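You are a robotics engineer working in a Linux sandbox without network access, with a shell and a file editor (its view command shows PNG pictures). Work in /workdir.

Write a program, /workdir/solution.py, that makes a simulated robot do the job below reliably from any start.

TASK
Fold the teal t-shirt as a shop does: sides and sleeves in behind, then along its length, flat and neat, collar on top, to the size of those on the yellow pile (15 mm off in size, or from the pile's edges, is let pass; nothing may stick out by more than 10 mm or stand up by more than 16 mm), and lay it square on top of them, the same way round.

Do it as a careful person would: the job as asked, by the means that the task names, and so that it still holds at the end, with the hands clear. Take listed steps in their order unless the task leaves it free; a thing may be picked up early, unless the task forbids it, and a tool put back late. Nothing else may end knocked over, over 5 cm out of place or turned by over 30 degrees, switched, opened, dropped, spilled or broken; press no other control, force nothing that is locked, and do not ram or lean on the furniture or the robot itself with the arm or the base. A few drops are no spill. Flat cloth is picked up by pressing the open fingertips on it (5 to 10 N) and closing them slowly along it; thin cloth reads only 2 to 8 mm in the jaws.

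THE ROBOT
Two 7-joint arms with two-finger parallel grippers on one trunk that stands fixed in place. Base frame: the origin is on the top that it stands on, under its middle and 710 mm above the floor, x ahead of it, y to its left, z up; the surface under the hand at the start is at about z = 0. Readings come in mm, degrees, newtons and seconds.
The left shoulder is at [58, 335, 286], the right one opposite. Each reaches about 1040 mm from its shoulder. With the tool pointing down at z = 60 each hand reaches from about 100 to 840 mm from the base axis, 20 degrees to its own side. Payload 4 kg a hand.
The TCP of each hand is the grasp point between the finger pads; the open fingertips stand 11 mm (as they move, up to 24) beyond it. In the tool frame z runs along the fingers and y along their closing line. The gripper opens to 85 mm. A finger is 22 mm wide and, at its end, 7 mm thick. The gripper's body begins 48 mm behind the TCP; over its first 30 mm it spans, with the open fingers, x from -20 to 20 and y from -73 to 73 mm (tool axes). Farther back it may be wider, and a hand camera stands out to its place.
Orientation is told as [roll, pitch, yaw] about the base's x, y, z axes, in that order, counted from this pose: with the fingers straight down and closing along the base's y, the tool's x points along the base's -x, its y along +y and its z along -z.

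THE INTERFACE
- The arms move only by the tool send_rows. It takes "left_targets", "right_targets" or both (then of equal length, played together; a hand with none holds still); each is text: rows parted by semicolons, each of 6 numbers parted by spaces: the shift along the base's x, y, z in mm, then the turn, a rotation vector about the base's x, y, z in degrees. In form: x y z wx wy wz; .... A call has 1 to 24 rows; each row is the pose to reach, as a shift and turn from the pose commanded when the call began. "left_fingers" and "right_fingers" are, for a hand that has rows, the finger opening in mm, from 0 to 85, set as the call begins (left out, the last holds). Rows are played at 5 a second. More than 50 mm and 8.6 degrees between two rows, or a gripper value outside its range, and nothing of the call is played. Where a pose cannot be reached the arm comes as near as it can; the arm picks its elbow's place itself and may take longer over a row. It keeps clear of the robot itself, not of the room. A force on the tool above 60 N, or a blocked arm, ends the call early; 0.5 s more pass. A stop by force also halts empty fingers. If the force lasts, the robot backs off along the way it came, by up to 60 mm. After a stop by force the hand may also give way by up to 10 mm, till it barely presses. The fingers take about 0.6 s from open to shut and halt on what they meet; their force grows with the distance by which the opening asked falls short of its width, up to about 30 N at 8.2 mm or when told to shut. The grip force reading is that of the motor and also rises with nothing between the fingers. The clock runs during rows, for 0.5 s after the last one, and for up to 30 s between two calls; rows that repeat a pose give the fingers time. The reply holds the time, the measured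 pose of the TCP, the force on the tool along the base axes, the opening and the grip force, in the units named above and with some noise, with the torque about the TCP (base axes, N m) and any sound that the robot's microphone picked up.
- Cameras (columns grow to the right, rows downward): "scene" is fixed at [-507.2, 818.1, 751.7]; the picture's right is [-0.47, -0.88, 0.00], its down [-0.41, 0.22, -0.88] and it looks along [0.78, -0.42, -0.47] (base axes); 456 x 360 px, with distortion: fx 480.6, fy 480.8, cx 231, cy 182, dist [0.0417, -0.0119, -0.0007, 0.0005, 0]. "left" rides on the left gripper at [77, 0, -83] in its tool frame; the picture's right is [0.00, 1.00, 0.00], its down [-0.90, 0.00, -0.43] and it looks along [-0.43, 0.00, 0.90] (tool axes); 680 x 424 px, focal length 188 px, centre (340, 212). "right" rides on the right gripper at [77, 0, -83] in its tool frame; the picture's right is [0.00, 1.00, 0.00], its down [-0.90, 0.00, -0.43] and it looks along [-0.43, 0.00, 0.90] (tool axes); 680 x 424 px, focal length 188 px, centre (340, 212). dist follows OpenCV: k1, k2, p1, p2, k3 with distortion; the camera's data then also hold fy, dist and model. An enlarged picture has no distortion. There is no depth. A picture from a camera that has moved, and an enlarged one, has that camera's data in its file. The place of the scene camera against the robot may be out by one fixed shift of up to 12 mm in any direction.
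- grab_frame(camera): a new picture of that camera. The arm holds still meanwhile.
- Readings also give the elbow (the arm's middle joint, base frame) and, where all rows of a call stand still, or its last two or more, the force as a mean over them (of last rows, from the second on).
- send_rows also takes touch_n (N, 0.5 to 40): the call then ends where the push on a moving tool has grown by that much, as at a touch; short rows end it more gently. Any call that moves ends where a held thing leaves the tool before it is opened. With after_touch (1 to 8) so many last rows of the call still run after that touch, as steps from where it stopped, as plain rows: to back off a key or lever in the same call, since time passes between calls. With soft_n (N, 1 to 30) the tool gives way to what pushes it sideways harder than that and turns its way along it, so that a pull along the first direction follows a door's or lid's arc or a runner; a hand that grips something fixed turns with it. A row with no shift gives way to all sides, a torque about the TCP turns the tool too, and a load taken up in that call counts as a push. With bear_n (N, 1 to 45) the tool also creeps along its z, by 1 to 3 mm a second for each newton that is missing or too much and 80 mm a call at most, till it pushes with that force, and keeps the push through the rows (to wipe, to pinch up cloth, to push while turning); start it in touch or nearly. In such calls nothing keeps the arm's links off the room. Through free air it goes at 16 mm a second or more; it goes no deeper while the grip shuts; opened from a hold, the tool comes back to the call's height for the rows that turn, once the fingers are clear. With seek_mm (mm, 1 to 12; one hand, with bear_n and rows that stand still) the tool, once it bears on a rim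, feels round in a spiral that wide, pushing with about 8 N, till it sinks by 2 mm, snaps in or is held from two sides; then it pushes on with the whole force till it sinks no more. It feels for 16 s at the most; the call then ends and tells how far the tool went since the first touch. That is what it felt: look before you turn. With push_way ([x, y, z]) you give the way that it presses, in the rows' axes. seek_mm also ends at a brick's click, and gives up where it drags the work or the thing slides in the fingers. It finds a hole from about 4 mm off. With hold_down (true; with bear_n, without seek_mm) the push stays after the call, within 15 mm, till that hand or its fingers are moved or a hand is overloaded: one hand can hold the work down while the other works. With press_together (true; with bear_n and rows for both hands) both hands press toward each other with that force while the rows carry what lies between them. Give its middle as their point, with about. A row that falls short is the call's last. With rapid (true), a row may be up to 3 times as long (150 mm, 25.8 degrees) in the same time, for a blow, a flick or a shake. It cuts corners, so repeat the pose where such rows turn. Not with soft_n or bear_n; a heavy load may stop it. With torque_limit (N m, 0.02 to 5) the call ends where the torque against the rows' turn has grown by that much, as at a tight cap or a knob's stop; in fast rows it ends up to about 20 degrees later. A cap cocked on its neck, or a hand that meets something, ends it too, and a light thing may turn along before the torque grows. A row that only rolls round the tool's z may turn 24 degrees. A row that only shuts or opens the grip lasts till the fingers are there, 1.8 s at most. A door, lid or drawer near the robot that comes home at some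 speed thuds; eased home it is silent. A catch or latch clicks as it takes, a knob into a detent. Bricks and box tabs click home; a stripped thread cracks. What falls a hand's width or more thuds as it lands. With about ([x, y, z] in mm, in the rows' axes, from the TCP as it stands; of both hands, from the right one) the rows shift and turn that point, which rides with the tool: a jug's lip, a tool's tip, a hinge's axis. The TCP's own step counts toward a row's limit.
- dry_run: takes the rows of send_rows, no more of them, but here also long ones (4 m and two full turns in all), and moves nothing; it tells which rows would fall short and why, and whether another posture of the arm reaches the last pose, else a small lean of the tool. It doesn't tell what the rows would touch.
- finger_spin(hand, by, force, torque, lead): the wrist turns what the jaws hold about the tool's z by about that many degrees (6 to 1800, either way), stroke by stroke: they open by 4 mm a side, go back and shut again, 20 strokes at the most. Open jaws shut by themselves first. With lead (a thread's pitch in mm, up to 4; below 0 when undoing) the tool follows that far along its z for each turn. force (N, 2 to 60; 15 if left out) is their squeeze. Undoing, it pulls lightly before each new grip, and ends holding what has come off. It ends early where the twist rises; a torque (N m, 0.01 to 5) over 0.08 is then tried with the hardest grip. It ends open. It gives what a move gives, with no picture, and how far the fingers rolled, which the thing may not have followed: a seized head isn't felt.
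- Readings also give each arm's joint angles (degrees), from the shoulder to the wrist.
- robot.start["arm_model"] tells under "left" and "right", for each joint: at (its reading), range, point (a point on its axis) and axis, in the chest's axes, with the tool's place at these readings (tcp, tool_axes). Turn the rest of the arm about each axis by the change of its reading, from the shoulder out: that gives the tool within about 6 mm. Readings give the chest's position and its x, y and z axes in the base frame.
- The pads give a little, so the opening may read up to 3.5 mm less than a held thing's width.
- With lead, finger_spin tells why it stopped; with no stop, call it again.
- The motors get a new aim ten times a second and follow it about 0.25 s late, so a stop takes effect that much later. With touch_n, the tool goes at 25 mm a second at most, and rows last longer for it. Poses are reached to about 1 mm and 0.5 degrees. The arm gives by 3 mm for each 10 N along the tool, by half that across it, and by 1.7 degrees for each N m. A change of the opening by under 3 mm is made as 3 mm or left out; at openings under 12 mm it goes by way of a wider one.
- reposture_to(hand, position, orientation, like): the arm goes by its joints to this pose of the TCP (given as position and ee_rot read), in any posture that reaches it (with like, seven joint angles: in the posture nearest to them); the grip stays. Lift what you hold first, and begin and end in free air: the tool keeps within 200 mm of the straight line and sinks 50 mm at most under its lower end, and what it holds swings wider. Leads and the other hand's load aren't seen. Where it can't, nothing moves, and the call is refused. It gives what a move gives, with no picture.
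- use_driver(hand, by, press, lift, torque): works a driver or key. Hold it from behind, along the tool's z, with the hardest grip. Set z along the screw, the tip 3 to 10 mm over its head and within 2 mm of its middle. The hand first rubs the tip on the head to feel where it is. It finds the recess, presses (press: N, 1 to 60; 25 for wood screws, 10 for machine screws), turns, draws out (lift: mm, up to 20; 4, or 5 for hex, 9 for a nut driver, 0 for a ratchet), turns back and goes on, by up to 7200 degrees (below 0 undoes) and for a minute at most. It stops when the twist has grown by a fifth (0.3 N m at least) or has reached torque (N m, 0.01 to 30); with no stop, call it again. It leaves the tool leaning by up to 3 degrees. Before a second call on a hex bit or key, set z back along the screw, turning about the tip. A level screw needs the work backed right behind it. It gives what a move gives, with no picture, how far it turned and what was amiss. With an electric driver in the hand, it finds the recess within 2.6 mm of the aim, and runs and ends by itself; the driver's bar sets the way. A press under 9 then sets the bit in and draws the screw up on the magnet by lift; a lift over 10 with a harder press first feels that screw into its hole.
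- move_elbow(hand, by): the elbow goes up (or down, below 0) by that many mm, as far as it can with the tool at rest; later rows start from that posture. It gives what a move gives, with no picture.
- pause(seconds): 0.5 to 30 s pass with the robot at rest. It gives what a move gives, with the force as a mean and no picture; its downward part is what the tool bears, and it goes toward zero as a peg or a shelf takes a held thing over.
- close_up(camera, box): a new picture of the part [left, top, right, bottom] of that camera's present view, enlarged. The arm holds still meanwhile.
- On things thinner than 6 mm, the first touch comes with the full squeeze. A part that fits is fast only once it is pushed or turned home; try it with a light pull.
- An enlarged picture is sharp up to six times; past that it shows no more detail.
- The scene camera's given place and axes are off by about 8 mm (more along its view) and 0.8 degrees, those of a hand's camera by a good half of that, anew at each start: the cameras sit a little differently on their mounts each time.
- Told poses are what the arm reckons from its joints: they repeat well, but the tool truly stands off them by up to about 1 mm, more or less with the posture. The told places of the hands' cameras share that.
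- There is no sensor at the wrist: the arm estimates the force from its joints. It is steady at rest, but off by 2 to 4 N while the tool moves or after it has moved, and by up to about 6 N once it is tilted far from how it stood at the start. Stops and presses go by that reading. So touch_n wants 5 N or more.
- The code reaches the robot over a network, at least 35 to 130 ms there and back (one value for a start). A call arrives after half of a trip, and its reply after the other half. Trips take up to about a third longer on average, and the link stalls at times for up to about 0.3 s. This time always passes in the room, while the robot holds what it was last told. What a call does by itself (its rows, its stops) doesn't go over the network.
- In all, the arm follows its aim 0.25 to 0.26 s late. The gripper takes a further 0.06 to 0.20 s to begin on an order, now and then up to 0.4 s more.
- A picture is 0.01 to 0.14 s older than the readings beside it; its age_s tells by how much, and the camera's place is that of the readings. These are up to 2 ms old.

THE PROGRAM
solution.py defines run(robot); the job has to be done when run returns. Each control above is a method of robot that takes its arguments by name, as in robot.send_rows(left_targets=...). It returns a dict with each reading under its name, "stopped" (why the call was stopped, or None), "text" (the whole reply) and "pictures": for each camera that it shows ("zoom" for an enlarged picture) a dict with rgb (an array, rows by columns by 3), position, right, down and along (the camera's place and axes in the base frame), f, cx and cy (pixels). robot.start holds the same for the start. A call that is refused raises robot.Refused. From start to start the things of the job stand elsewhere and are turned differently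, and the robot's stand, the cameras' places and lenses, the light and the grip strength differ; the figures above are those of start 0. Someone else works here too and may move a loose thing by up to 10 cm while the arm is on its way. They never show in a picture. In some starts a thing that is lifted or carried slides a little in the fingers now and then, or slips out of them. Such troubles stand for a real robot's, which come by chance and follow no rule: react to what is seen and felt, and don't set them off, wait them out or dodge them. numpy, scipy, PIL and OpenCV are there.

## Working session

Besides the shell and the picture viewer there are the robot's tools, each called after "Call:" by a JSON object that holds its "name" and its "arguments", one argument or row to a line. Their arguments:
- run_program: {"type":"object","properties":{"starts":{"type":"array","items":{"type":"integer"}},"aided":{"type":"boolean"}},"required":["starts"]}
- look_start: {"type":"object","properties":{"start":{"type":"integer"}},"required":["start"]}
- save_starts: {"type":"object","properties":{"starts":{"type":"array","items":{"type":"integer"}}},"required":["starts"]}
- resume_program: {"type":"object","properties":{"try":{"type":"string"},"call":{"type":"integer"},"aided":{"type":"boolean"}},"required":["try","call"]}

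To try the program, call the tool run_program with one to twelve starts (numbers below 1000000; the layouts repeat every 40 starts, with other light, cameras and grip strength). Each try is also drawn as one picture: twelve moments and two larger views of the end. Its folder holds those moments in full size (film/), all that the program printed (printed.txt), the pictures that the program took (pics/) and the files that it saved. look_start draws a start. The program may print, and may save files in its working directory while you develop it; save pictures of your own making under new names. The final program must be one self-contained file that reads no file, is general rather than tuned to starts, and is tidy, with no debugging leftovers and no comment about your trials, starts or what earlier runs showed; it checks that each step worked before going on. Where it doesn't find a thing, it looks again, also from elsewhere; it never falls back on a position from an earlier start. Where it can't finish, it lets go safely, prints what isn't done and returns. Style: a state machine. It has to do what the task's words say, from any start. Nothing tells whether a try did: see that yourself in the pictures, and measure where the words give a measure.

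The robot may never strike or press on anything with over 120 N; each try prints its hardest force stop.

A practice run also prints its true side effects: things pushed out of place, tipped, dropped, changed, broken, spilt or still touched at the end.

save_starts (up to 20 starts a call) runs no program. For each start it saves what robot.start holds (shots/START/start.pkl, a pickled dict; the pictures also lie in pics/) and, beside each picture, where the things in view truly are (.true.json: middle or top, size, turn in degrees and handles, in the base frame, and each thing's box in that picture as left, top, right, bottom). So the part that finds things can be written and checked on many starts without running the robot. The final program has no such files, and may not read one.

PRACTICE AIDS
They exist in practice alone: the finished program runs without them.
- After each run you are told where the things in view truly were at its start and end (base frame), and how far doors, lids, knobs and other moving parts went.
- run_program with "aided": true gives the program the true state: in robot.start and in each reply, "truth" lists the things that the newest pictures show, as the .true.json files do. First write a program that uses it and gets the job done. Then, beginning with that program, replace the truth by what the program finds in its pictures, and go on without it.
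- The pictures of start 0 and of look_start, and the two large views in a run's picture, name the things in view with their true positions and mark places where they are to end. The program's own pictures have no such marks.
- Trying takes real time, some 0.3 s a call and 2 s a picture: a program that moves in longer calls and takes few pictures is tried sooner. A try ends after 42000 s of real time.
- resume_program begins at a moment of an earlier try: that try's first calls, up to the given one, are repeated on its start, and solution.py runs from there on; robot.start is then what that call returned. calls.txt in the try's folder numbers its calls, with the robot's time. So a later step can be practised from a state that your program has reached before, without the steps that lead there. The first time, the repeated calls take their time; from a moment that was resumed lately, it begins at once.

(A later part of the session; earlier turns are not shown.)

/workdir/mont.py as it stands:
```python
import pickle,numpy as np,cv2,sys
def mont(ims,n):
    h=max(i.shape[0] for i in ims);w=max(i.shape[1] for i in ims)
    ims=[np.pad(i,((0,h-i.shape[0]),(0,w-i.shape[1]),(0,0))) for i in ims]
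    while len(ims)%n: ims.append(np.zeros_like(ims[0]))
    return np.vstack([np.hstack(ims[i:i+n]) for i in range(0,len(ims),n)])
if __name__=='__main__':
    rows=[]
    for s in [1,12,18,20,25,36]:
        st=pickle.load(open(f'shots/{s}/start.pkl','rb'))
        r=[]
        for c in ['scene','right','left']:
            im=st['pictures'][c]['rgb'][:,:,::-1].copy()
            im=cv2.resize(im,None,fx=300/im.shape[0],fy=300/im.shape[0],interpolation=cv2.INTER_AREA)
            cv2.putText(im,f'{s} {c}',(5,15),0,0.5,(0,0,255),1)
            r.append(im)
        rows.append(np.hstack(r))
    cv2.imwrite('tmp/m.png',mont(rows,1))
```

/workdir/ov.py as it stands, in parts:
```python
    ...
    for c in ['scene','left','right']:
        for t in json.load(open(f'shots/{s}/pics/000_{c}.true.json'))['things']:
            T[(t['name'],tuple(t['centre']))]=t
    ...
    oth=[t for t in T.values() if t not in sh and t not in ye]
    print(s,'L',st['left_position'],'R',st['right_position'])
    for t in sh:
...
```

View /workdir/tmp/m.png

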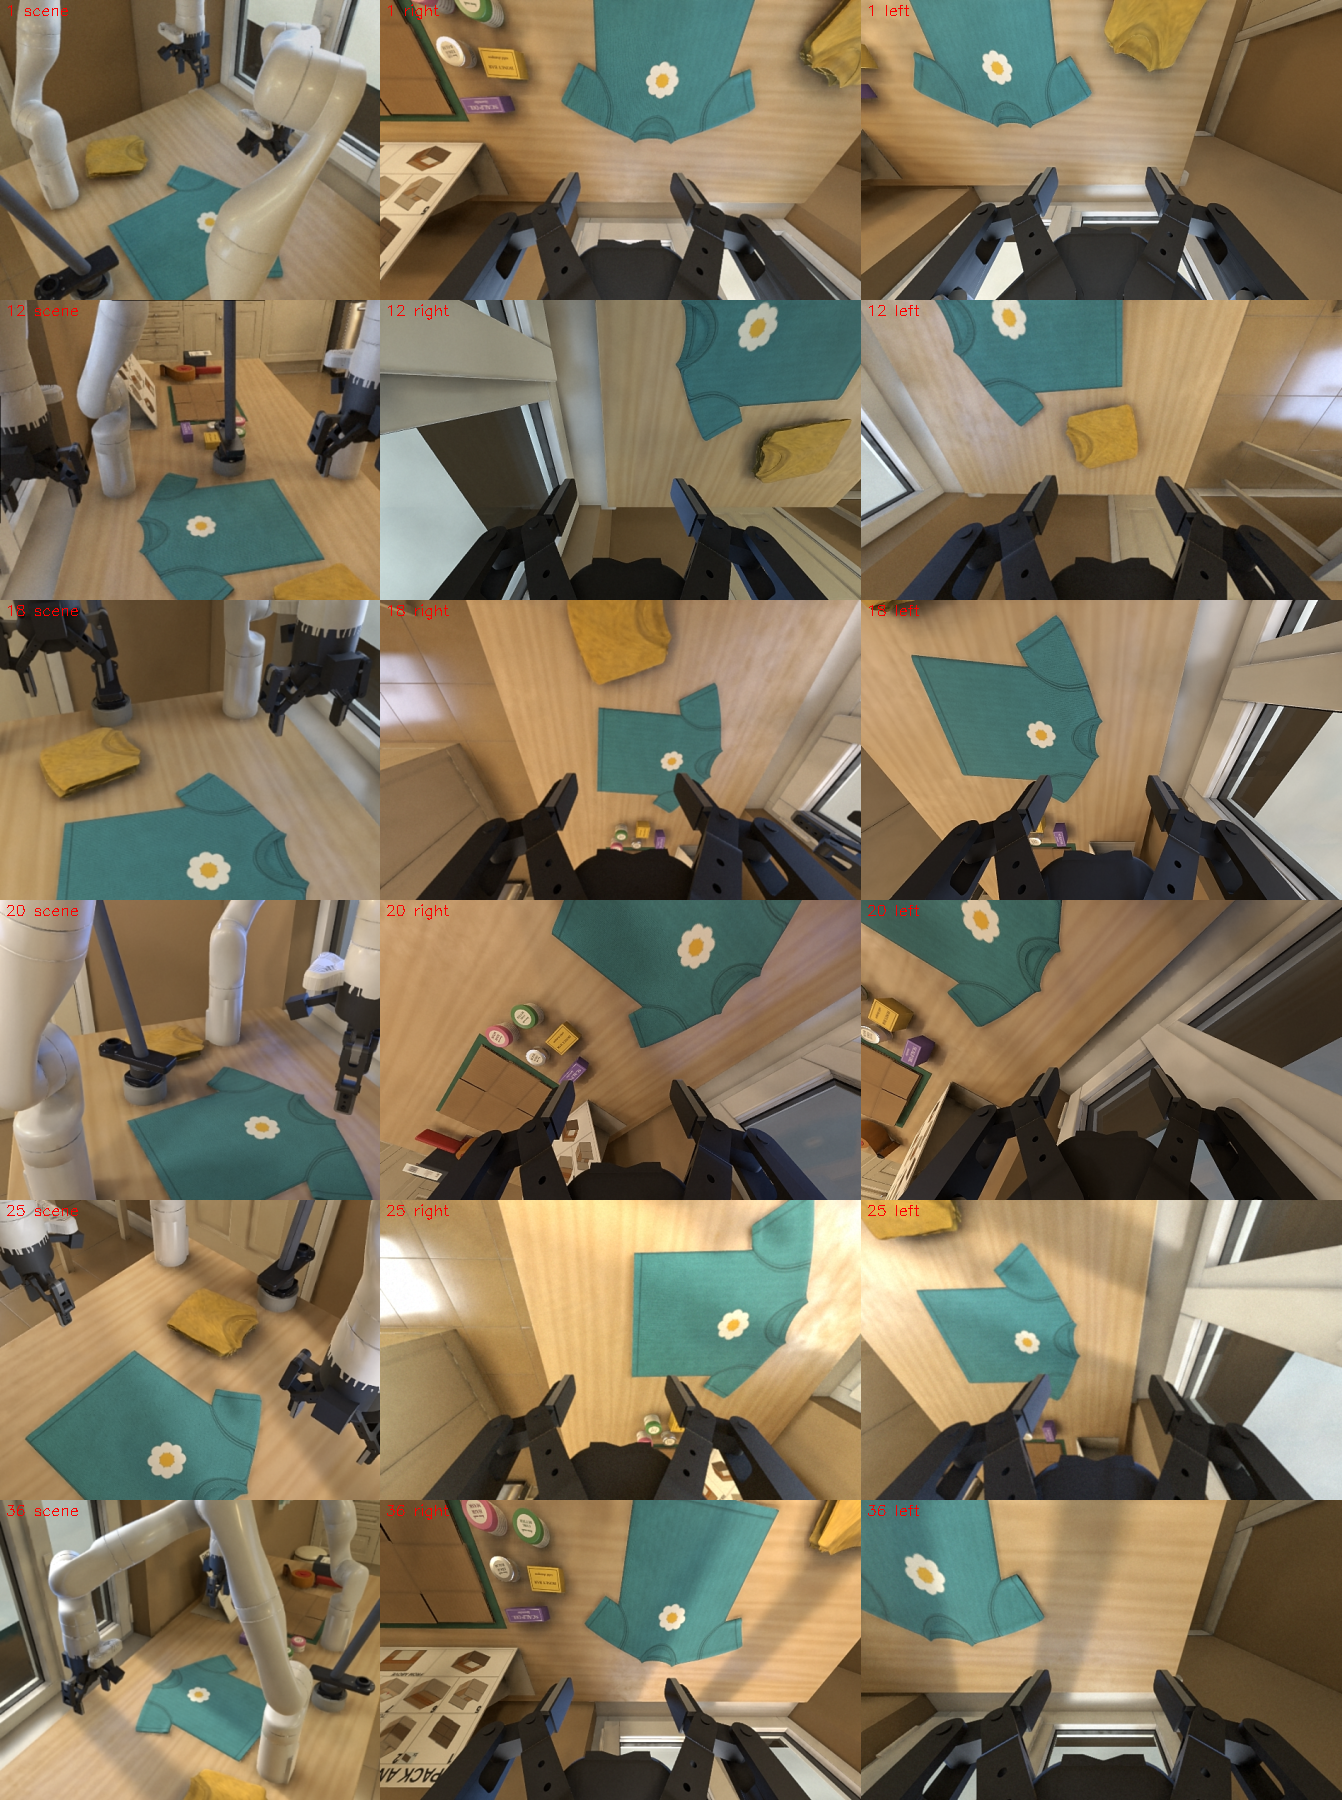

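```bash
cd /workdir; which gcc g++ cc clang; python3 -c "
import cv2,scipy,numpy;print(cv2.__version__,scipy.__version__,numpy.__version__)"; python3 -c "import matplotlib" ; python3 -c "import numba"; cat > ortho.py <<'E'
import pickle,numpy as np,cv2,sys,json
from mont import mont
def proj(p,P):
    d=P-np.asarray(p['position'])
    z=d@np.asarray(p['along']);x=d@np.asarray(p['right'])/z;y=d@np.asarray(p['down'])/z
    if p.get('dist') is not None:
        k1,k2,p1,p2,k3=p['dist'];r=x*x+y*y;g=1+k1*r+k2*r*r
        z=np.where(r>1.0,-1,z)
        x,y=x*g+2*p1*x*y+p2*(r+2*x*x),y*g+p1*(r+2*y*y)+2*p2*x*y
    return x*p['f']+p['cx'],y*p.get('fy',p['f'])+p['cy'],z
def ortho(p,x0,x1,y0,y1,res,z=0):
    xs=np.arange(x1,x0,-res);ys=np.arange(y1,y0,-res)
    X,Y=np.meshgrid(xs,ys,indexing='ij')
    u,v,w=proj(p,np.stack([X,Y,np.full_like(X,z,dtype=float)],-1))
    h,wd=p['rgb'].shape[:2]
    ok=(w>0)&(u>=0)&(u<wd-1)&(v>=0)&(v<h-1)
    im=cv2.remap(p['rgb'],u.astype('f4'),v.astype('f4'),cv2.INTER_CUBIC)
    im[~ok]=0
    return im,ok,u,v,w
if __name__=='__main__':
    ims=[]
    for s in map(int,sys.argv[1:]):
        st=pickle.load(open(f'shots/{s}/start.pkl','rb'))
        out=None
        for c in ['scene','right','left']:
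            im,ok,u,v,w=ortho(st['pictures'][c],-300,900,-700,900,3.)
            if c!='scene': ok&=(v<245)
            if out is None: out=im
            else: out[ok]=im[ok]
        out=out[:,:,::-1].copy()
        px=lambda x,y:(int((900-y)/3),int((900-x)/3))
        for x,y in [(0,0),(60,330),(60,-330)]: cv2.circle(out,px(x,y),16,(0,0,255),1)
        for c in ['scene','right','left']:
            for t in json.load(open(f'shots/{s}/pics/000_{c}.true.json'))['things']:
                cv2.circle(out,px(*t['centre'][:2]),2,(255,0,255),-1)
        cv2.putText(out,str(s),(5,20),0,0.7,(0,0,255),2)
        ims.append(out)
    cv2.imwrite('tmp/m.png',mont(ims,3))
E
python3 ortho.py 0 1 11 12 18 19 20 23 25 31 36 37
```

```text
4.12.0 1.16.1 2.3.5which: no gcc in (/usr/local/sbin:/usr/local/bin:/usr/sbin:/usr/bin:/sbin:/bin)
which: no g++ in (/usr/local/sbin:/usr/local/bin:/usr/sbin:/usr/bin:/sbin:/bin)
which: no cc in (/usr/local/sbin:/usr/local/bin:/usr/sbin:/usr/bin:/sbin:/bin)
which: no clang in (/usr/local/sbin:/usr/local/bin:/usr/sbin:/usr/bin:/sbin:/bin)
Traceback (most recent call last):
  File "<string>", line 1, in <module>
    import matplotlib
ModuleNotFoundError: No module named 'matplotlib'
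Traceback (most recent call last):
  File "<string>", line 1, in <module>
    import numba
ModuleNotFoundError: No module named 'numba'
```

View /workdir/tmp/m.png

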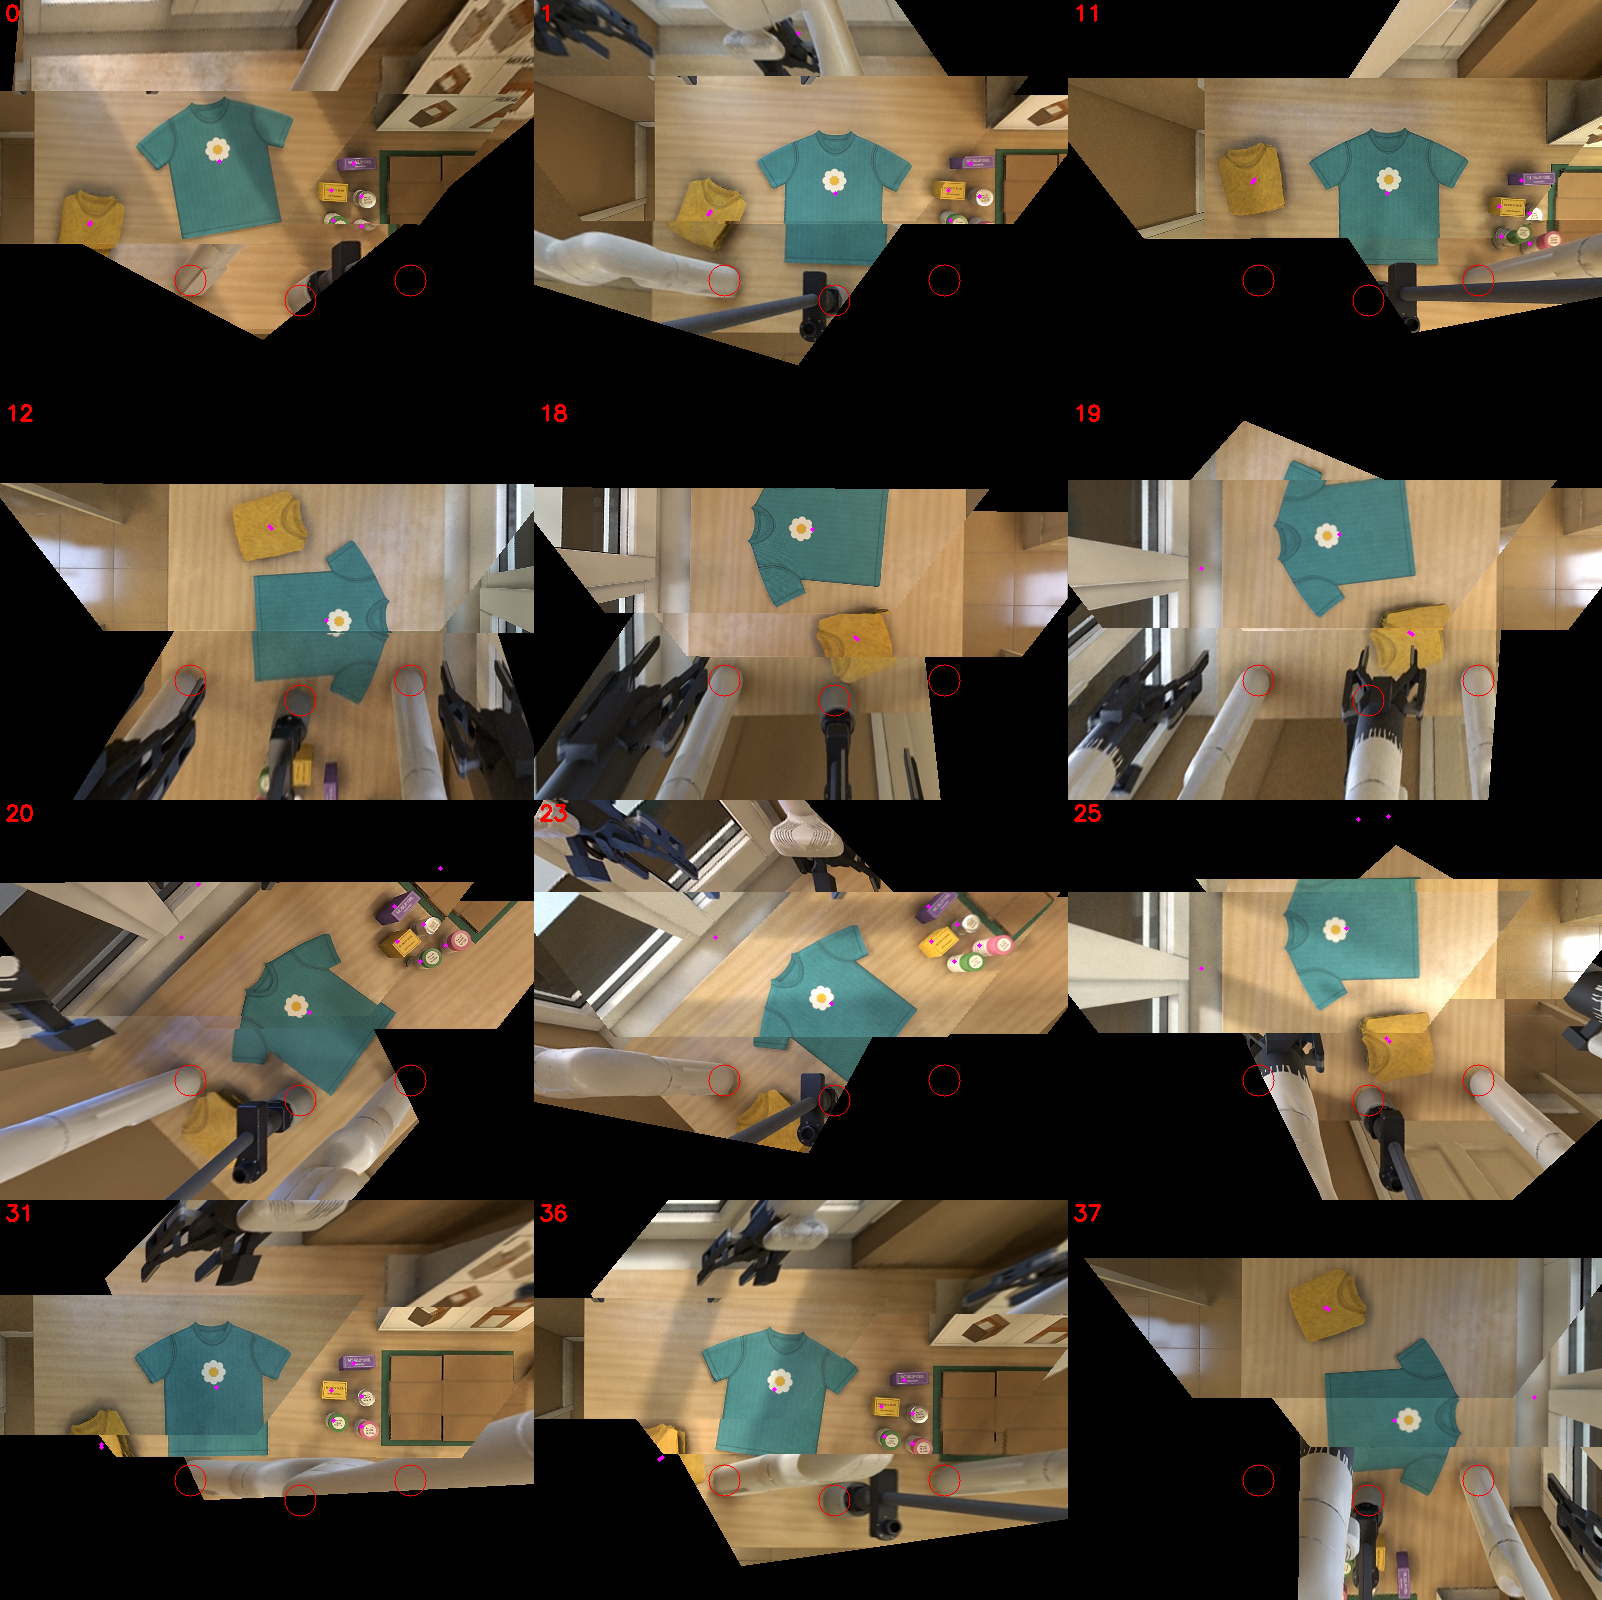

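```bash
cd /workdir; cat > xlib.py <<'E'
import time, pickle
import numpy as np, cv2
from scipy.spatial.transform import Rotation as Rot
H=('left','right')
def rot(yaw=0,pitch=0,roll=0): return Rot.from_euler('xyz',[roll,pitch,yaw],degrees=True)
class X:
    def __init__(s,robot):
        s.r=robot; s.last=robot.start; s.n=0; s.t0=time.time()
        s.cmd={}
        for h in H: s.sync(h)
    def pos(s,h): return np.array(s.last[h+'_position'],float)
    def ori(s,h): return Rot.from_euler('xyz',s.last[h+'_ee_rot'],degrees=True)
    def sync(s,h): s.cmd[h]=(s.pos(h),s.ori(h))
    def show(s,tag=''):
        l=s.last
        print(tag,'t=%.1f'%l['time'],'real %.0f'%(time.time()-s.t0),'stop',l.get('stopped'))
        for h in H: print('    ',h,l[h+'_position'],l[h+'_ee_rot'],'F',l[h+'_ft_force'],'op',l[h+'_opening'],l[h+'_grasp_force'],'J',l[h+'_joint angles'])
    def rows(s,paths,fingers=None,**kw):
        n=max(len(p) for p in paths.values())
        paths={h:list(p)+[p[-1]]*(n-len(p)) for h,p in paths.items()}
        for i in range(0,n,24):
            a={}
            for h,p in paths.items():
                p0,r0=s.cmd[h]
                a[h+'_targets']='; '.join(' '.join('%.2f'%v for v in np.r_[q-p0,(r*r0.inv()).as_rotvec(degrees=True)]) for q,r in p[i:i+24])
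                if fingers and h in fingers: a[h+'_fingers']=float(fingers[h])
            s.last=s.r.send_rows(**a,**kw)
            for h,p in paths.items(): s.cmd[h]=p[i:i+24][-1]
            if s.last['stopped']:
                print('STOP',s.last['stopped'])
                for h in paths: s.sync(h)
                break
        return s.last
    def line(s,goals,step=40,turn=8,n=None,start=None):
        start=start or s.cmd
        goals={h:(np.array(g[0],float),g[1] if g[1] is not None else start[h][1]) for h,g in goals.items()}
        if n is None:
            n=1
            for h,(p,r) in goals.items():
                n=max(n,int(np.ceil(np.linalg.norm(p-start[h][0])/step)),int(np.ceil(np.degrees((r*start[h][1].inv()).magnitude())/turn)))
        out={}
        for h,(p,r) in goals.items():
            p0,r0=start[h]; w=(r*r0.inv()).as_rotvec()
            out[h]=[(p0+(p-p0)*k/n,Rot.from_rotvec(w*k/n)*r0) for k in range(1,n+1)]
        return out
    def go(s,goals,step=40,fingers=None,n=None,**kw):
        return s.rows(s.line(goals,step,n=n),fingers,**kw)
    def way(s,pts,step=30,fingers=None,**kw):
        st=dict(s.cmd);out={h:[] for h in pts[0]}
        for g in pts:
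            l=s.line(g,step,start=st)
            for h in l: out[h]+=l[h]; st[h]=l[h][-1]
        return s.rows(out,fingers,**kw)
    def hold(s,hands,n,fingers=None,**kw):
        return s.rows({h:[s.cmd[h]]*n for h in hands},fingers,**kw)
    def pic(s,cam,name=None,box=None):
        r=s.r.grab_frame(camera=cam) if box is None else s.r.close_up(camera=cam,box=box)
        p=list(r['pictures'].values())[0]
        if name:
            pickle.dump(p,open(name+'.pkl','wb'))
        if 'truth' in r:
            for t in r['truth'] if isinstance(r['truth'],list) else [r['truth']]:
                if 'teal' in str(t.get('name','teal')): print('   truth',t)
        return p
E
cat > e1.py <<'E'
def run(robot):
    x=X(robot)
    print(robot.start.keys()); print(robot.start.get('truth'))
    x.go({'left':([250,372,230],rot(0,20)),'right':([330,0,300],rot(0,20))}); x.show('look')
    print(x.last['text']); print(x.last.keys(), x.last.get('pictures',{}).keys())
    x.pic('left','pile'); x.pic('right','shirt')
    x.pic('left','pilez',[220,60,460,300]);x.pic('right','shirtz',[190,60,490,360])
    x.go({'left':([160,120,40],rot()),'right':([160,-130,40],rot())},fingers={'left':50,'right':50}); x.show('above')
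    x.go({'left':([160,120,0],rot())},step=4,touch_n=6); x.show('touchL'); print(x.last['text'])
    x.go({'right':([160,-130,0],rot())},step=4,touch_n=6); x.show('touchR')
    x.hold(H,5,bear_n=7); x.show('bear'); print(x.last['text'])
    x.pic('left')
    x.hold(H,8,fingers={'left':0,'right':0},bear_n=7); x.show('shut'); print(x.last['text'])
    x.pic('left')
    for h in H: x.sync(h)
    x.go({'left':([170,120,80],None),'right':([170,-130,80],None)},step=15); x.show('lift')
    x.pic('left');x.pic('scene')
    x.go({'left':([380,120,420],None),'right':([380,-130,420],None)},step=25); x.show('lift')
    x.pic('left');x.pic('scene')
E
cat xlib.py e1.py > solution.py
```

```text
(no output)
```

Call:
{"name": "run_program", "arguments": {
  "starts": [1],
  "aided": true
}}

```text
start 1: the program ran to its end; ended at 26 s after 18 calls; force stops 0; side effects: curl tee is still touched; picture: runs/004_start1/film.png
truly, at the start (base frame, mm): teal t-shirt middle [319.0, -3.0, 2.0], its own corners (two of the hem, then the upper outer ends) [[118.0, 153.0, 2.0], [109.0, -148.0, 3.0], [413.0, -236.0, 3.0], [427.0, 224.0, 3.0]], the middle of its top edge [499.0, -9.0, 2.0], 100% lying open; folded yellow t-shirt middle [266.0, 372.0, 30.0], turned -114.0 degrees; window handle middle [799.0, 106.0, 367.0], turned to 0.0 degrees (shut 0.0, open 90.0); yellow shampoo bar box middle [330.0, -343.0, 15.0], turned -93.0 degrees; folded yellow t-shirt middle [258.0, 378.0, 10.0], turned -116.0 degrees; purple scalp oil box middle [410.0, -410.0, 17.0], turned -88.0 degrees; green curl butter jar middle [240.0, -350.0, 21.0], turned -97.0 degrees; silver edge balm tin middle [310.0, -435.0, 14.0], turned -81.0 degrees
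truly, at the end (base frame, mm): teal t-shirt middle [398.0, -9.0, 258.0], its own corners (two of the hem, then the upper outer ends) [[345.0, 139.0, 395.0], [338.0, -141.0, 389.0], [377.0, -166.0, 148.0], [377.0, 145.0, 132.0]], the middle of its top edge [394.0, -21.0, 83.0], 24% lying open; window handle middle [799.0, 106.0, 367.0], turned to 0.0 degrees (shut 0.0, open 90.0)
truly, parts that move: window handle turns from 0 (shut) to 90 (open) degrees: 0 at the start, 0 to 0 on the way, 0 at the end
s allow a turn about the tool's z of: [150.0, -210.0]
right joints allow a turn about the tool's z of: [200.0, -160.0]
chest position: [0.0, 0.2, 285.8]
chest axes: [[1.0, 0.0, 0.0001], [0.0, 1.0, 0.0], [-0.0001, 0.0, 1.0]]
   truth {'name': 'teal t-shirt', 'centre': [311.0, -4.0, 3.0], 'corners': [[121.0, -137.0, 12.0], [404.0, -236.0, 3.0], [418.0, 221.0, 3.0], [126.0, 136.0, 6.0]], 'top_z': 21.0, 'own_corners': [[126.0, 136.0, 6.0], [120.0, -132.0, 2.0], [404.0, -236.0, 3.0], [418.0, 221.0, 3.0]], 'lies_open': 0.98, 'neck': [489.0, -10.0, 2.0]}
lift t=21.4 real 287 stop None
     left [169.7, 118.9, 78.5] [-1.0, 0.1, 0.0] F [-1.7, -9.4, -0.8] op 4.4 39.5 J [9.9, 47.5, -79.9, 141.3, 67.0, 51.8, 40.4]
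     right [169.5, -128.9, 79.1] [0.4, 0.1, -0.2] F [0.6, 11.1, -0.9] op 3.2 38.7 J [9.8, 66.0, -96.9, 142.3, 69.9, 74.9, 28.8]
   truth {'name': 'teal t-shirt', 'centre': [307.0, -6.0, 16.0], 'corners': [[127.0, -139.0, 60.0], [398.0, -235.0, 4.0], [406.0, 220.0, 3.0], [135.0, 139.0, 56.0]], 'top_z': 73.0, 'own_corners': [[135.0, 139.0, 56.0], [130.0, -141.0, 49.0], [398.0, -235.0, 4.0], [406.0, 220.0, 3.0]], 'lies_open': 0.95, 'neck': [481.0, -9.0, 2.0]}
   truth {'name': 'teal t-shirt', 'centre': [307.0, -6.0, 16.0], 'corners': [[127.0, -139.0, 60.0], [398.0, -235.0, 4.0], [406.0, 220.0, 3.0], [135.0, 139.0, 56.0]], 'top_z': 73.0, 'own_corners': [[135.0, 139.0, 56.0], [130.0, -141.0, 49.0], [398.0, -235.0, 4.0], [406.0, 220.0, 3.0]], 'lies_open': 0.95, 'neck': [481.0, -9.0, 2.0]}
lift t=25.4 real 386 stop None
     left [379.0, 119.6, 417.5] [-0.9, 0.0, -0.2] F [-0.6, -12.3, -0.7] op 4.4 38.4 J [-16.2, 35.7, -97.9, 74.6, 36.8, 106.2, 109.1]
     right [378.3, -129.9, 418.2] [0.3, 0.1, 0.1] F [-1.0, 10.8, -1.2] op 3.2 38.6 J [-18.0, 35.0, -98.1, 75.2, 36.2, 106.4, 110.2]
   truth {'name': 'teal t-shirt', 'centre': [404.0, -9.0, 258.0], 'corners': [[335.0, -139.0, 399.0], [451.0, -175.0, 147.0], [442.0, 156.0, 134.0], [344.0, 139.0, 395.0]], 'top_z': 412.0, 'own_corners': [[344.0, 139.0, 395.0], [338.0, -141.0, 389.0], [388.0, -172.0, 148.0], [391.0, 151.0, 132.0]], 'lies_open': 0.27, 'neck': [407.0, -21.0, 83.0]}
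   truth {'name': 'teal t-shirt', 'centre': [401.0, -9.0, 258.0], 'corners': [[335.0, -139.0, 399.0], [443.0, -175.0, 146.0], [432.0, 155.0, 132.0], [345.0, 139.0, 395.0]], 'top_z': 412.0, 'own_corners': [[345.0, 139.0, 395.0], [338.0, -141.0, 389.0], [381.0, -168.0, 148.0], [382.0, 148.0, 132.0]], 'lies_open': 0.25, 'neck': [398.0, -21.0, 83.0]}
```

```bash
cd /workdir; ls runs/004_start1 runs/004_start1/*/; cat runs/004_start1/calls.txt | cut -c1-200; grep -v truth runs/004_start1/printed.txt | cut -c1-260 | head -120
```

```text
runs/004_start1:
calls.txt
film
film.png
pics
pile.pkl
pilez.pkl
printed.txt
shirt.pkl
shirtz.pkl
solution.py

runs/004_start1/film/:
00_0s.png
01_10s.png
02_10s.png
03_16s.png
04_16s.png
05_21s.png
06_21s.png
07_22s.png
08_22s.png
09_26s.png
10_26s.png
11_26s.png

runs/004_start1/pics/:
000_left.json
000_left.png
000_right.json
000_right.png
000_scene.json
000_scene.png
002_left.json
002_left.png
003_right.json
003_right.png
004_zoom.json
004_zoom.png
005_zoom.json
005_zoom.png
012_left.json
012_left.png
014_left.json
014_left.png
017_left.json
017_left.png
018_scene.json
018_scene.png
020_left.json
020_left.png
021_scene.json
021_scene.png
1 2.0 s send_rows
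2 2.2 s grab_frame
3 2.3 s grab_frame
4 2.4 s close_up
5 2.6 s close_up
6 10.5 s send_rows
7 12.3 s send_rows
8 13.9 s send_rows
9 15.6 s send_rows
10 15.7 s grab_frame
11 19.7 s send_rows
12 19.8 s grab_frame
13 21.4 s send_rows
14 21.5 s grab_frame
15 21.6 s grab_frame
16 25.4 s send_rows
17 25.6 s grab_frame
18 25.7 s grab_frame
[{'name': 'teal t-shirt', 'centre': [319.0, -3.0, 2.0], 'corners': [[413.0, -236.0, 3.0], [427.0, 224.0, 3.0], [118.0, 153.0, 2.0], [109.0, -148.0, 3.0]], 'top_z': 9.0, 'own_corners': [[118.0, 153.0, 2.0], [109.0, -148.0, 3.0], [413.0, -236.0, 3.0], [427.0, 22
look t=2.0 real 5 stop None
     left [249.0, 372.7, 230.3] [0.1, 19.8, 0.2] F [1.2, 1.9, -0.8] op 85.2 0.1 J [-57.8, 11.8, -56.8, 118.6, 10.2, 75.2, 175.4]
     right [328.9, 0.4, 300.3] [0.0, 19.8, 0.2] F [1.0, -1.5, -0.3] op 85.2 0.0 J [20.9, 31.5, -35.7, 74.5, 1.9, 91.0, 125.7]
time: 2.0
left_position: [249.0, 372.7, 230.3]
left_ee_rot: [0.1, 19.8, 0.2]
left_ft_force: [1.2, 1.9, -0.8]
left_moment: [-0.19, 0.24, 0.14]
left_opening: 85.2
left_grasp_force: 0.1
left_joint angles: [-57.8, 11.8, -56.8, 118.6, 10.2, 75.2, 175.4]
left_elbow: [96.0, 402.8, 698.9]
right_position: [328.9, 0.4, 300.3]
right_ee_rot: [0.0, 19.8, 0.2]
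right_ft_force: [1.0, -1.5, -0.3]
right_moment: [0.34, 0.01, 0.01]
right_opening: 85.2
right_grasp_force: 0.0
right_joint angles: [20.9, 31.5, -35.7, 74.5, 1.9, 91.0, 125.7]
right_elbow: [265.1, -259.0, 645.9]
left joints allow a turn about the tool's z of: [80.0, -360.0]
right joints allow a turn about the tool's z of: [350.0, -100.0]
chest position: [0.0, 0.2, 285.8]
chest axes: [[1.0, 0.0, 0.0], [0.0, 1.0, 0.0], [0.0, 0.0, 1.0]]
above t=10.5 real 28 stop None
     left [159.7, 120.3, 39.9] [0.1, -0.2, 0.0] F [-0.2, 2.7, 1.0] op 50.4 0.2 J [18.7, 53.1, -71.8, 143.9, 78.6, 51.1, 27.6]
     right [160.5, -129.3, 40.3] [-0.1, 0.0, -0.1] F [-0.6, -1.4, 0.0] op 50.0 0.0 J [15.1, 66.8, -85.8, 145.1, 79.3, 68.8, 22.6]
STOP stopped in row 6 (left hand): the force on the tool changed by as much as was asked; the commanded pose now lies on the row's line, as far along as the tool got
touchL t=12.3 real 56 stop stopped in row 6 (left hand): the force on the tool changed by as much as was asked; the commanded pose now lies on the row's line, as far along as the tool got
     left [159.8, 119.7, 23.1] [-0.1, -0.2, 0.1] F [1.0, 1.6, 1.5] op 50.4 0.2 J [20.6, 55.7, -68.3, 144.7, 84.5, 50.6, 23.2]
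     right [160.7, -129.0, 40.3] [-0.1, 0.0, -0.1] F [-0.5, -1.3, -0.1] op 50.0 0.1 J [15.1, 66.7, -85.8, 145.1, 79.2, 68.8, 22.7]
time: 12.3
left_position: [159.8, 119.7, 23.1]
left_ee_rot: [-0.1, -0.2, 0.1]
left_ft_force: [1.0, 1.6, 1.5]
left_moment: [-0.29, 0.11, 0.03]
left_opening: 50.4
left_grasp_force: 0.2
left_joint angles: [20.6, 55.7, -68.3, 144.7, 84.5, 50.6, 23.2]
left_elbow: [386.1, 217.0, 527.9]
right_position: [160.7, -129.0, 40.3]
right_ee_rot: [-0.1, 0.0, -0.1]
right_ft_force: [-0.5, -1.3, -0.1]
right_moment: [0.14, -0.21, -0.15]
right_opening: 50.0
right_grasp_force: 0.1
right_joint angles: [15.1, 66.7, -85.8, 145.1, 79.2, 68.8, 22.7]
right_elbow: [433.9, -241.0, 457.9]
left joints allow a turn about the tool's z of: [150.0, -200.0]
chest position: [0.0, 0.2, 285.8]
chest axes: [[1.0, 0.0, 0.0], [0.0, 1.0, 0.0], [0.0, 0.0, 1.0]]
stopped in row 6 (left hand): the force on the tool changed by as much as was asked; the commanded pose now lies on the row's line, as far along as the tool got
touchR t=13.9 real 91 stop None
     left [159.8, 119.7, 23.1] [-0.1, -0.2, 0.1] F [1.1, 1.5, 1.6] op 50.4 0.5 J [20.7, 55.7, -68.3, 144.7, 84.6, 50.6, 23.2]
     right [161.5, -127.2, 24.6] [-0.6, 0.4, -0.1] F [-0.7, -0.5, 0.7] op 50.0 0.1 J [15.9, 72.7, -85.9, 144.9, 82.4, 73.4, 20.9]
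bear t=15.6 real 115 stop None
     left [160.0, 119.6, 22.6] [-0.3, -0.1, 0.0] F [-0.2, 0.3, 9.1] op 50.8 1.5 J [20.5, 55.8, -68.2, 144.9, 85.1, 50.5, 23.0]
     right [161.8, -126.9, 22.7] [-0.2, 0.3, 0.0] F [-1.0, 0.4, 6.0] op 50.4 0.9 J [16.0, 73.0, -85.5, 145.2, 83.3, 73.3, 20.5]
time: 15.6
left_position: [160.0, 119.6, 22.6]
left_ee_rot: [-0.3, -0.1, 0.0]
left_ft_force: [-0.2, 0.3, 9.1]
left_mean force: [0.46, 0.98, 6.53]
left_moment: [-0.13, 0.11, 0.01]
left_opening: 50.8
left_grasp_force: 1.5
left_joint angles: [20.5, 55.8, -68.2, 144.9, 85.1, 50.5, 23.0]
left_elbow: [386.1, 218.0, 527.3]
right_position: [161.8, -126.9, 22.7]
right_ee_rot: [-0.2, 0.3, 0.0]
right_ft_force: [-1.0, 0.4, 6.0]
right_mean force: [-0.96, 0.29, 4.83]
right_moment: [0.24, -0.21, -0.18]
right_opening: 50.4
right_grasp_force: 0.9
right_joint angles: [16.0, 73.0, -85.5, 145.2, 83.3, 73.3, 20.5]
right_elbow: [447.9, -230.9, 414.9]
left joints allow a turn about the tool's z of: [150.0, -200.0]
right joints allow a turn about the tool's z of: [200.0, -160.0]
chest position: [0.0, 0.2, 285.8]
chest axes: [[1.0, 0.0, 0.0001], [0.0, 1.0, 0.0], [-0.0001, 0.0, 1.0]]
shut t=19.7 real 242 stop None
     left [159.7, 115.3, 26.3] [-0.7, 0.1, -0.3] F [-1.1, -6.0, 7.8] op 4.4 38.6 J [20.1, 55.3, -68.9, 144.3, 84.0, 50.2, 24.5]
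     right [162.1, -122.2, 26.2] [0.1, 0.1, -0.2] F [-2.6, 6.6, 7.2] op 3.2 38.9 J [16.2, 72.9, -86.5, 144.6, 82.7, 74.0, 20.5]
time: 19.7
left_position: [159.7, 115.3, 26.3]
left_ee_rot: [-0.7, 0.1, -0.3]
left_ft_force: [-1.1, -6.0, 7.8]
left_mean force: [-0.76, -6.56, 7.31]
left_moment: [-0.3, -0.17, -0.05]
left_opening: 4.4
left_grasp_force: 38.6
left_joint angles: [20.1, 55.3, -68.9, 144.3, 84.0, 50.2, 24.5]
left_elbow: [384.9, 220.9, 530.9]
right_position: [162.1, -122.2, 26.2]
right_ee_rot: [0.1, 0.1, -0.2]
right_ft_force: [-2.6, 6.6, 7.2]
right_mean force: [-2.63, 6.52, 7.15]
right_moment: [0.2, -0.47, 0.14]
right_opening: 3.2
right_grasp_force: 38.9
right_joint angles: [16.2, 72.9, -86.5, 144.6, 82.7, 74.0, 20.5]
right_elbow: [447.9, -229.1, 415.9]
left joints allow a turn about the tool's z of: [150.0, -210.0]
right joints allow a turn about the tool's z of: [200.0, -160.0]
chest position: [0.0, 0.2, 285.8]
chest axes: [[1.0, 0.0, 0.0001], [0.0, 1.0, 0.0], [-0.0001, 0.0, 1.0]]
lift t=21.4 real 287 stop None
     left [169.7, 118.9, 78.5] [-1.0, 0.1, 0.0] F [-1.7, -9.4, -0.8] op 4.4 39.5 J [9.9, 47.5, -79.9, 141.3, 67.0, 51.8, 40.4]
     right [169.5, -128.9, 79.1] [0.4, 0.1, -0.2] F [0.6, 11.1, -0.9] op 3.2 38.7 J [9.8, 66.0, -96.9, 142.3, 69.9, 74.9, 28.8]
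lift t=25.4 real 386 stop None
     left [379.0, 119.6, 417.5] [-0.9, 0.0, -0.2] F [-0.6, -12.3, -0.7] op 4.4 38.4 J [-16.2, 35.7, -97.9, 74.6, 36.8, 106.2, 109.1]
     right [378.3, -129.9, 418.2] [0.3, 0.1, 0.1] F [-1.0, 10.8, -1.2] op 3.2 38.6 J [-18.0, 35.0, -98.1, 75.2, 36.2, 106.4, 110.2]
```

View /workdir/runs/004_start1/film.png

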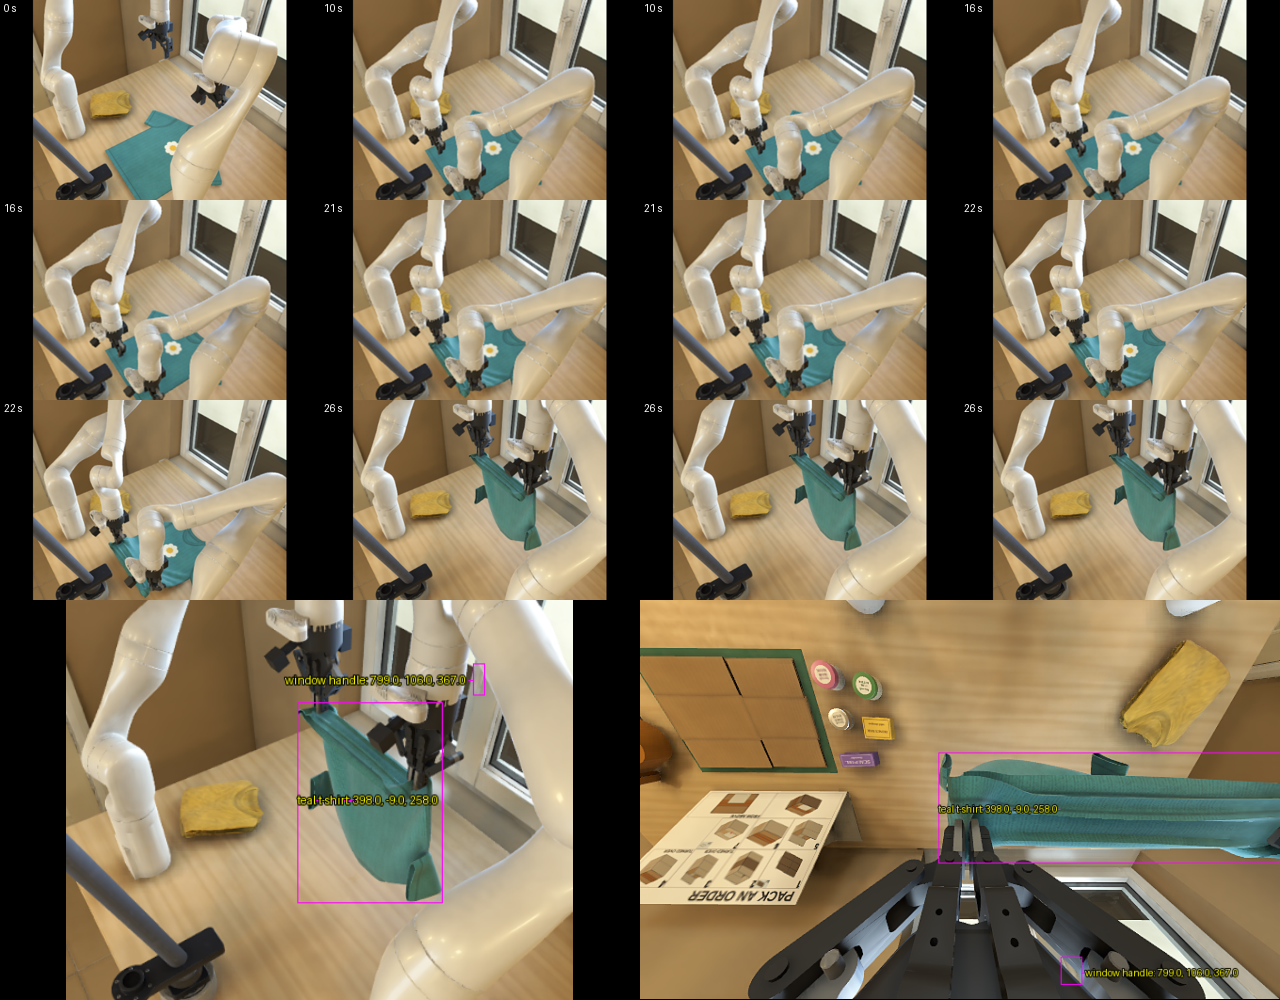

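```bash
cd /workdir; python3 - <<'E'
import cv2,glob
from mont import mont
d='runs/004_start1/pics/'
ims=[cv2.imread(d+n+'.png') for n in ['004_zoom','005_zoom','012_left','014_left','017_left','020_left']]
print([i.shape for i in ims])
cv2.imwrite('tmp/m.png',mont(ims,2))
E
cat runs/004_start1/pics/004_zoom.json
```

```text
[(424, 680, 3), (424, 680, 3), (424, 680, 3), (424, 680, 3), (424, 680, 3), (424, 680, 3)]
{"position": [205.8, 371.6, 333.8], "right": [-0.002, 1.0, 0.0029], "down": [0.9952, 0.0016, 0.0981], "along": [0.0981, 0.0031, -0.9952], "f": 331.9, "cx": 340.0, "cy": 268.5, "age_s": 0.088}
```

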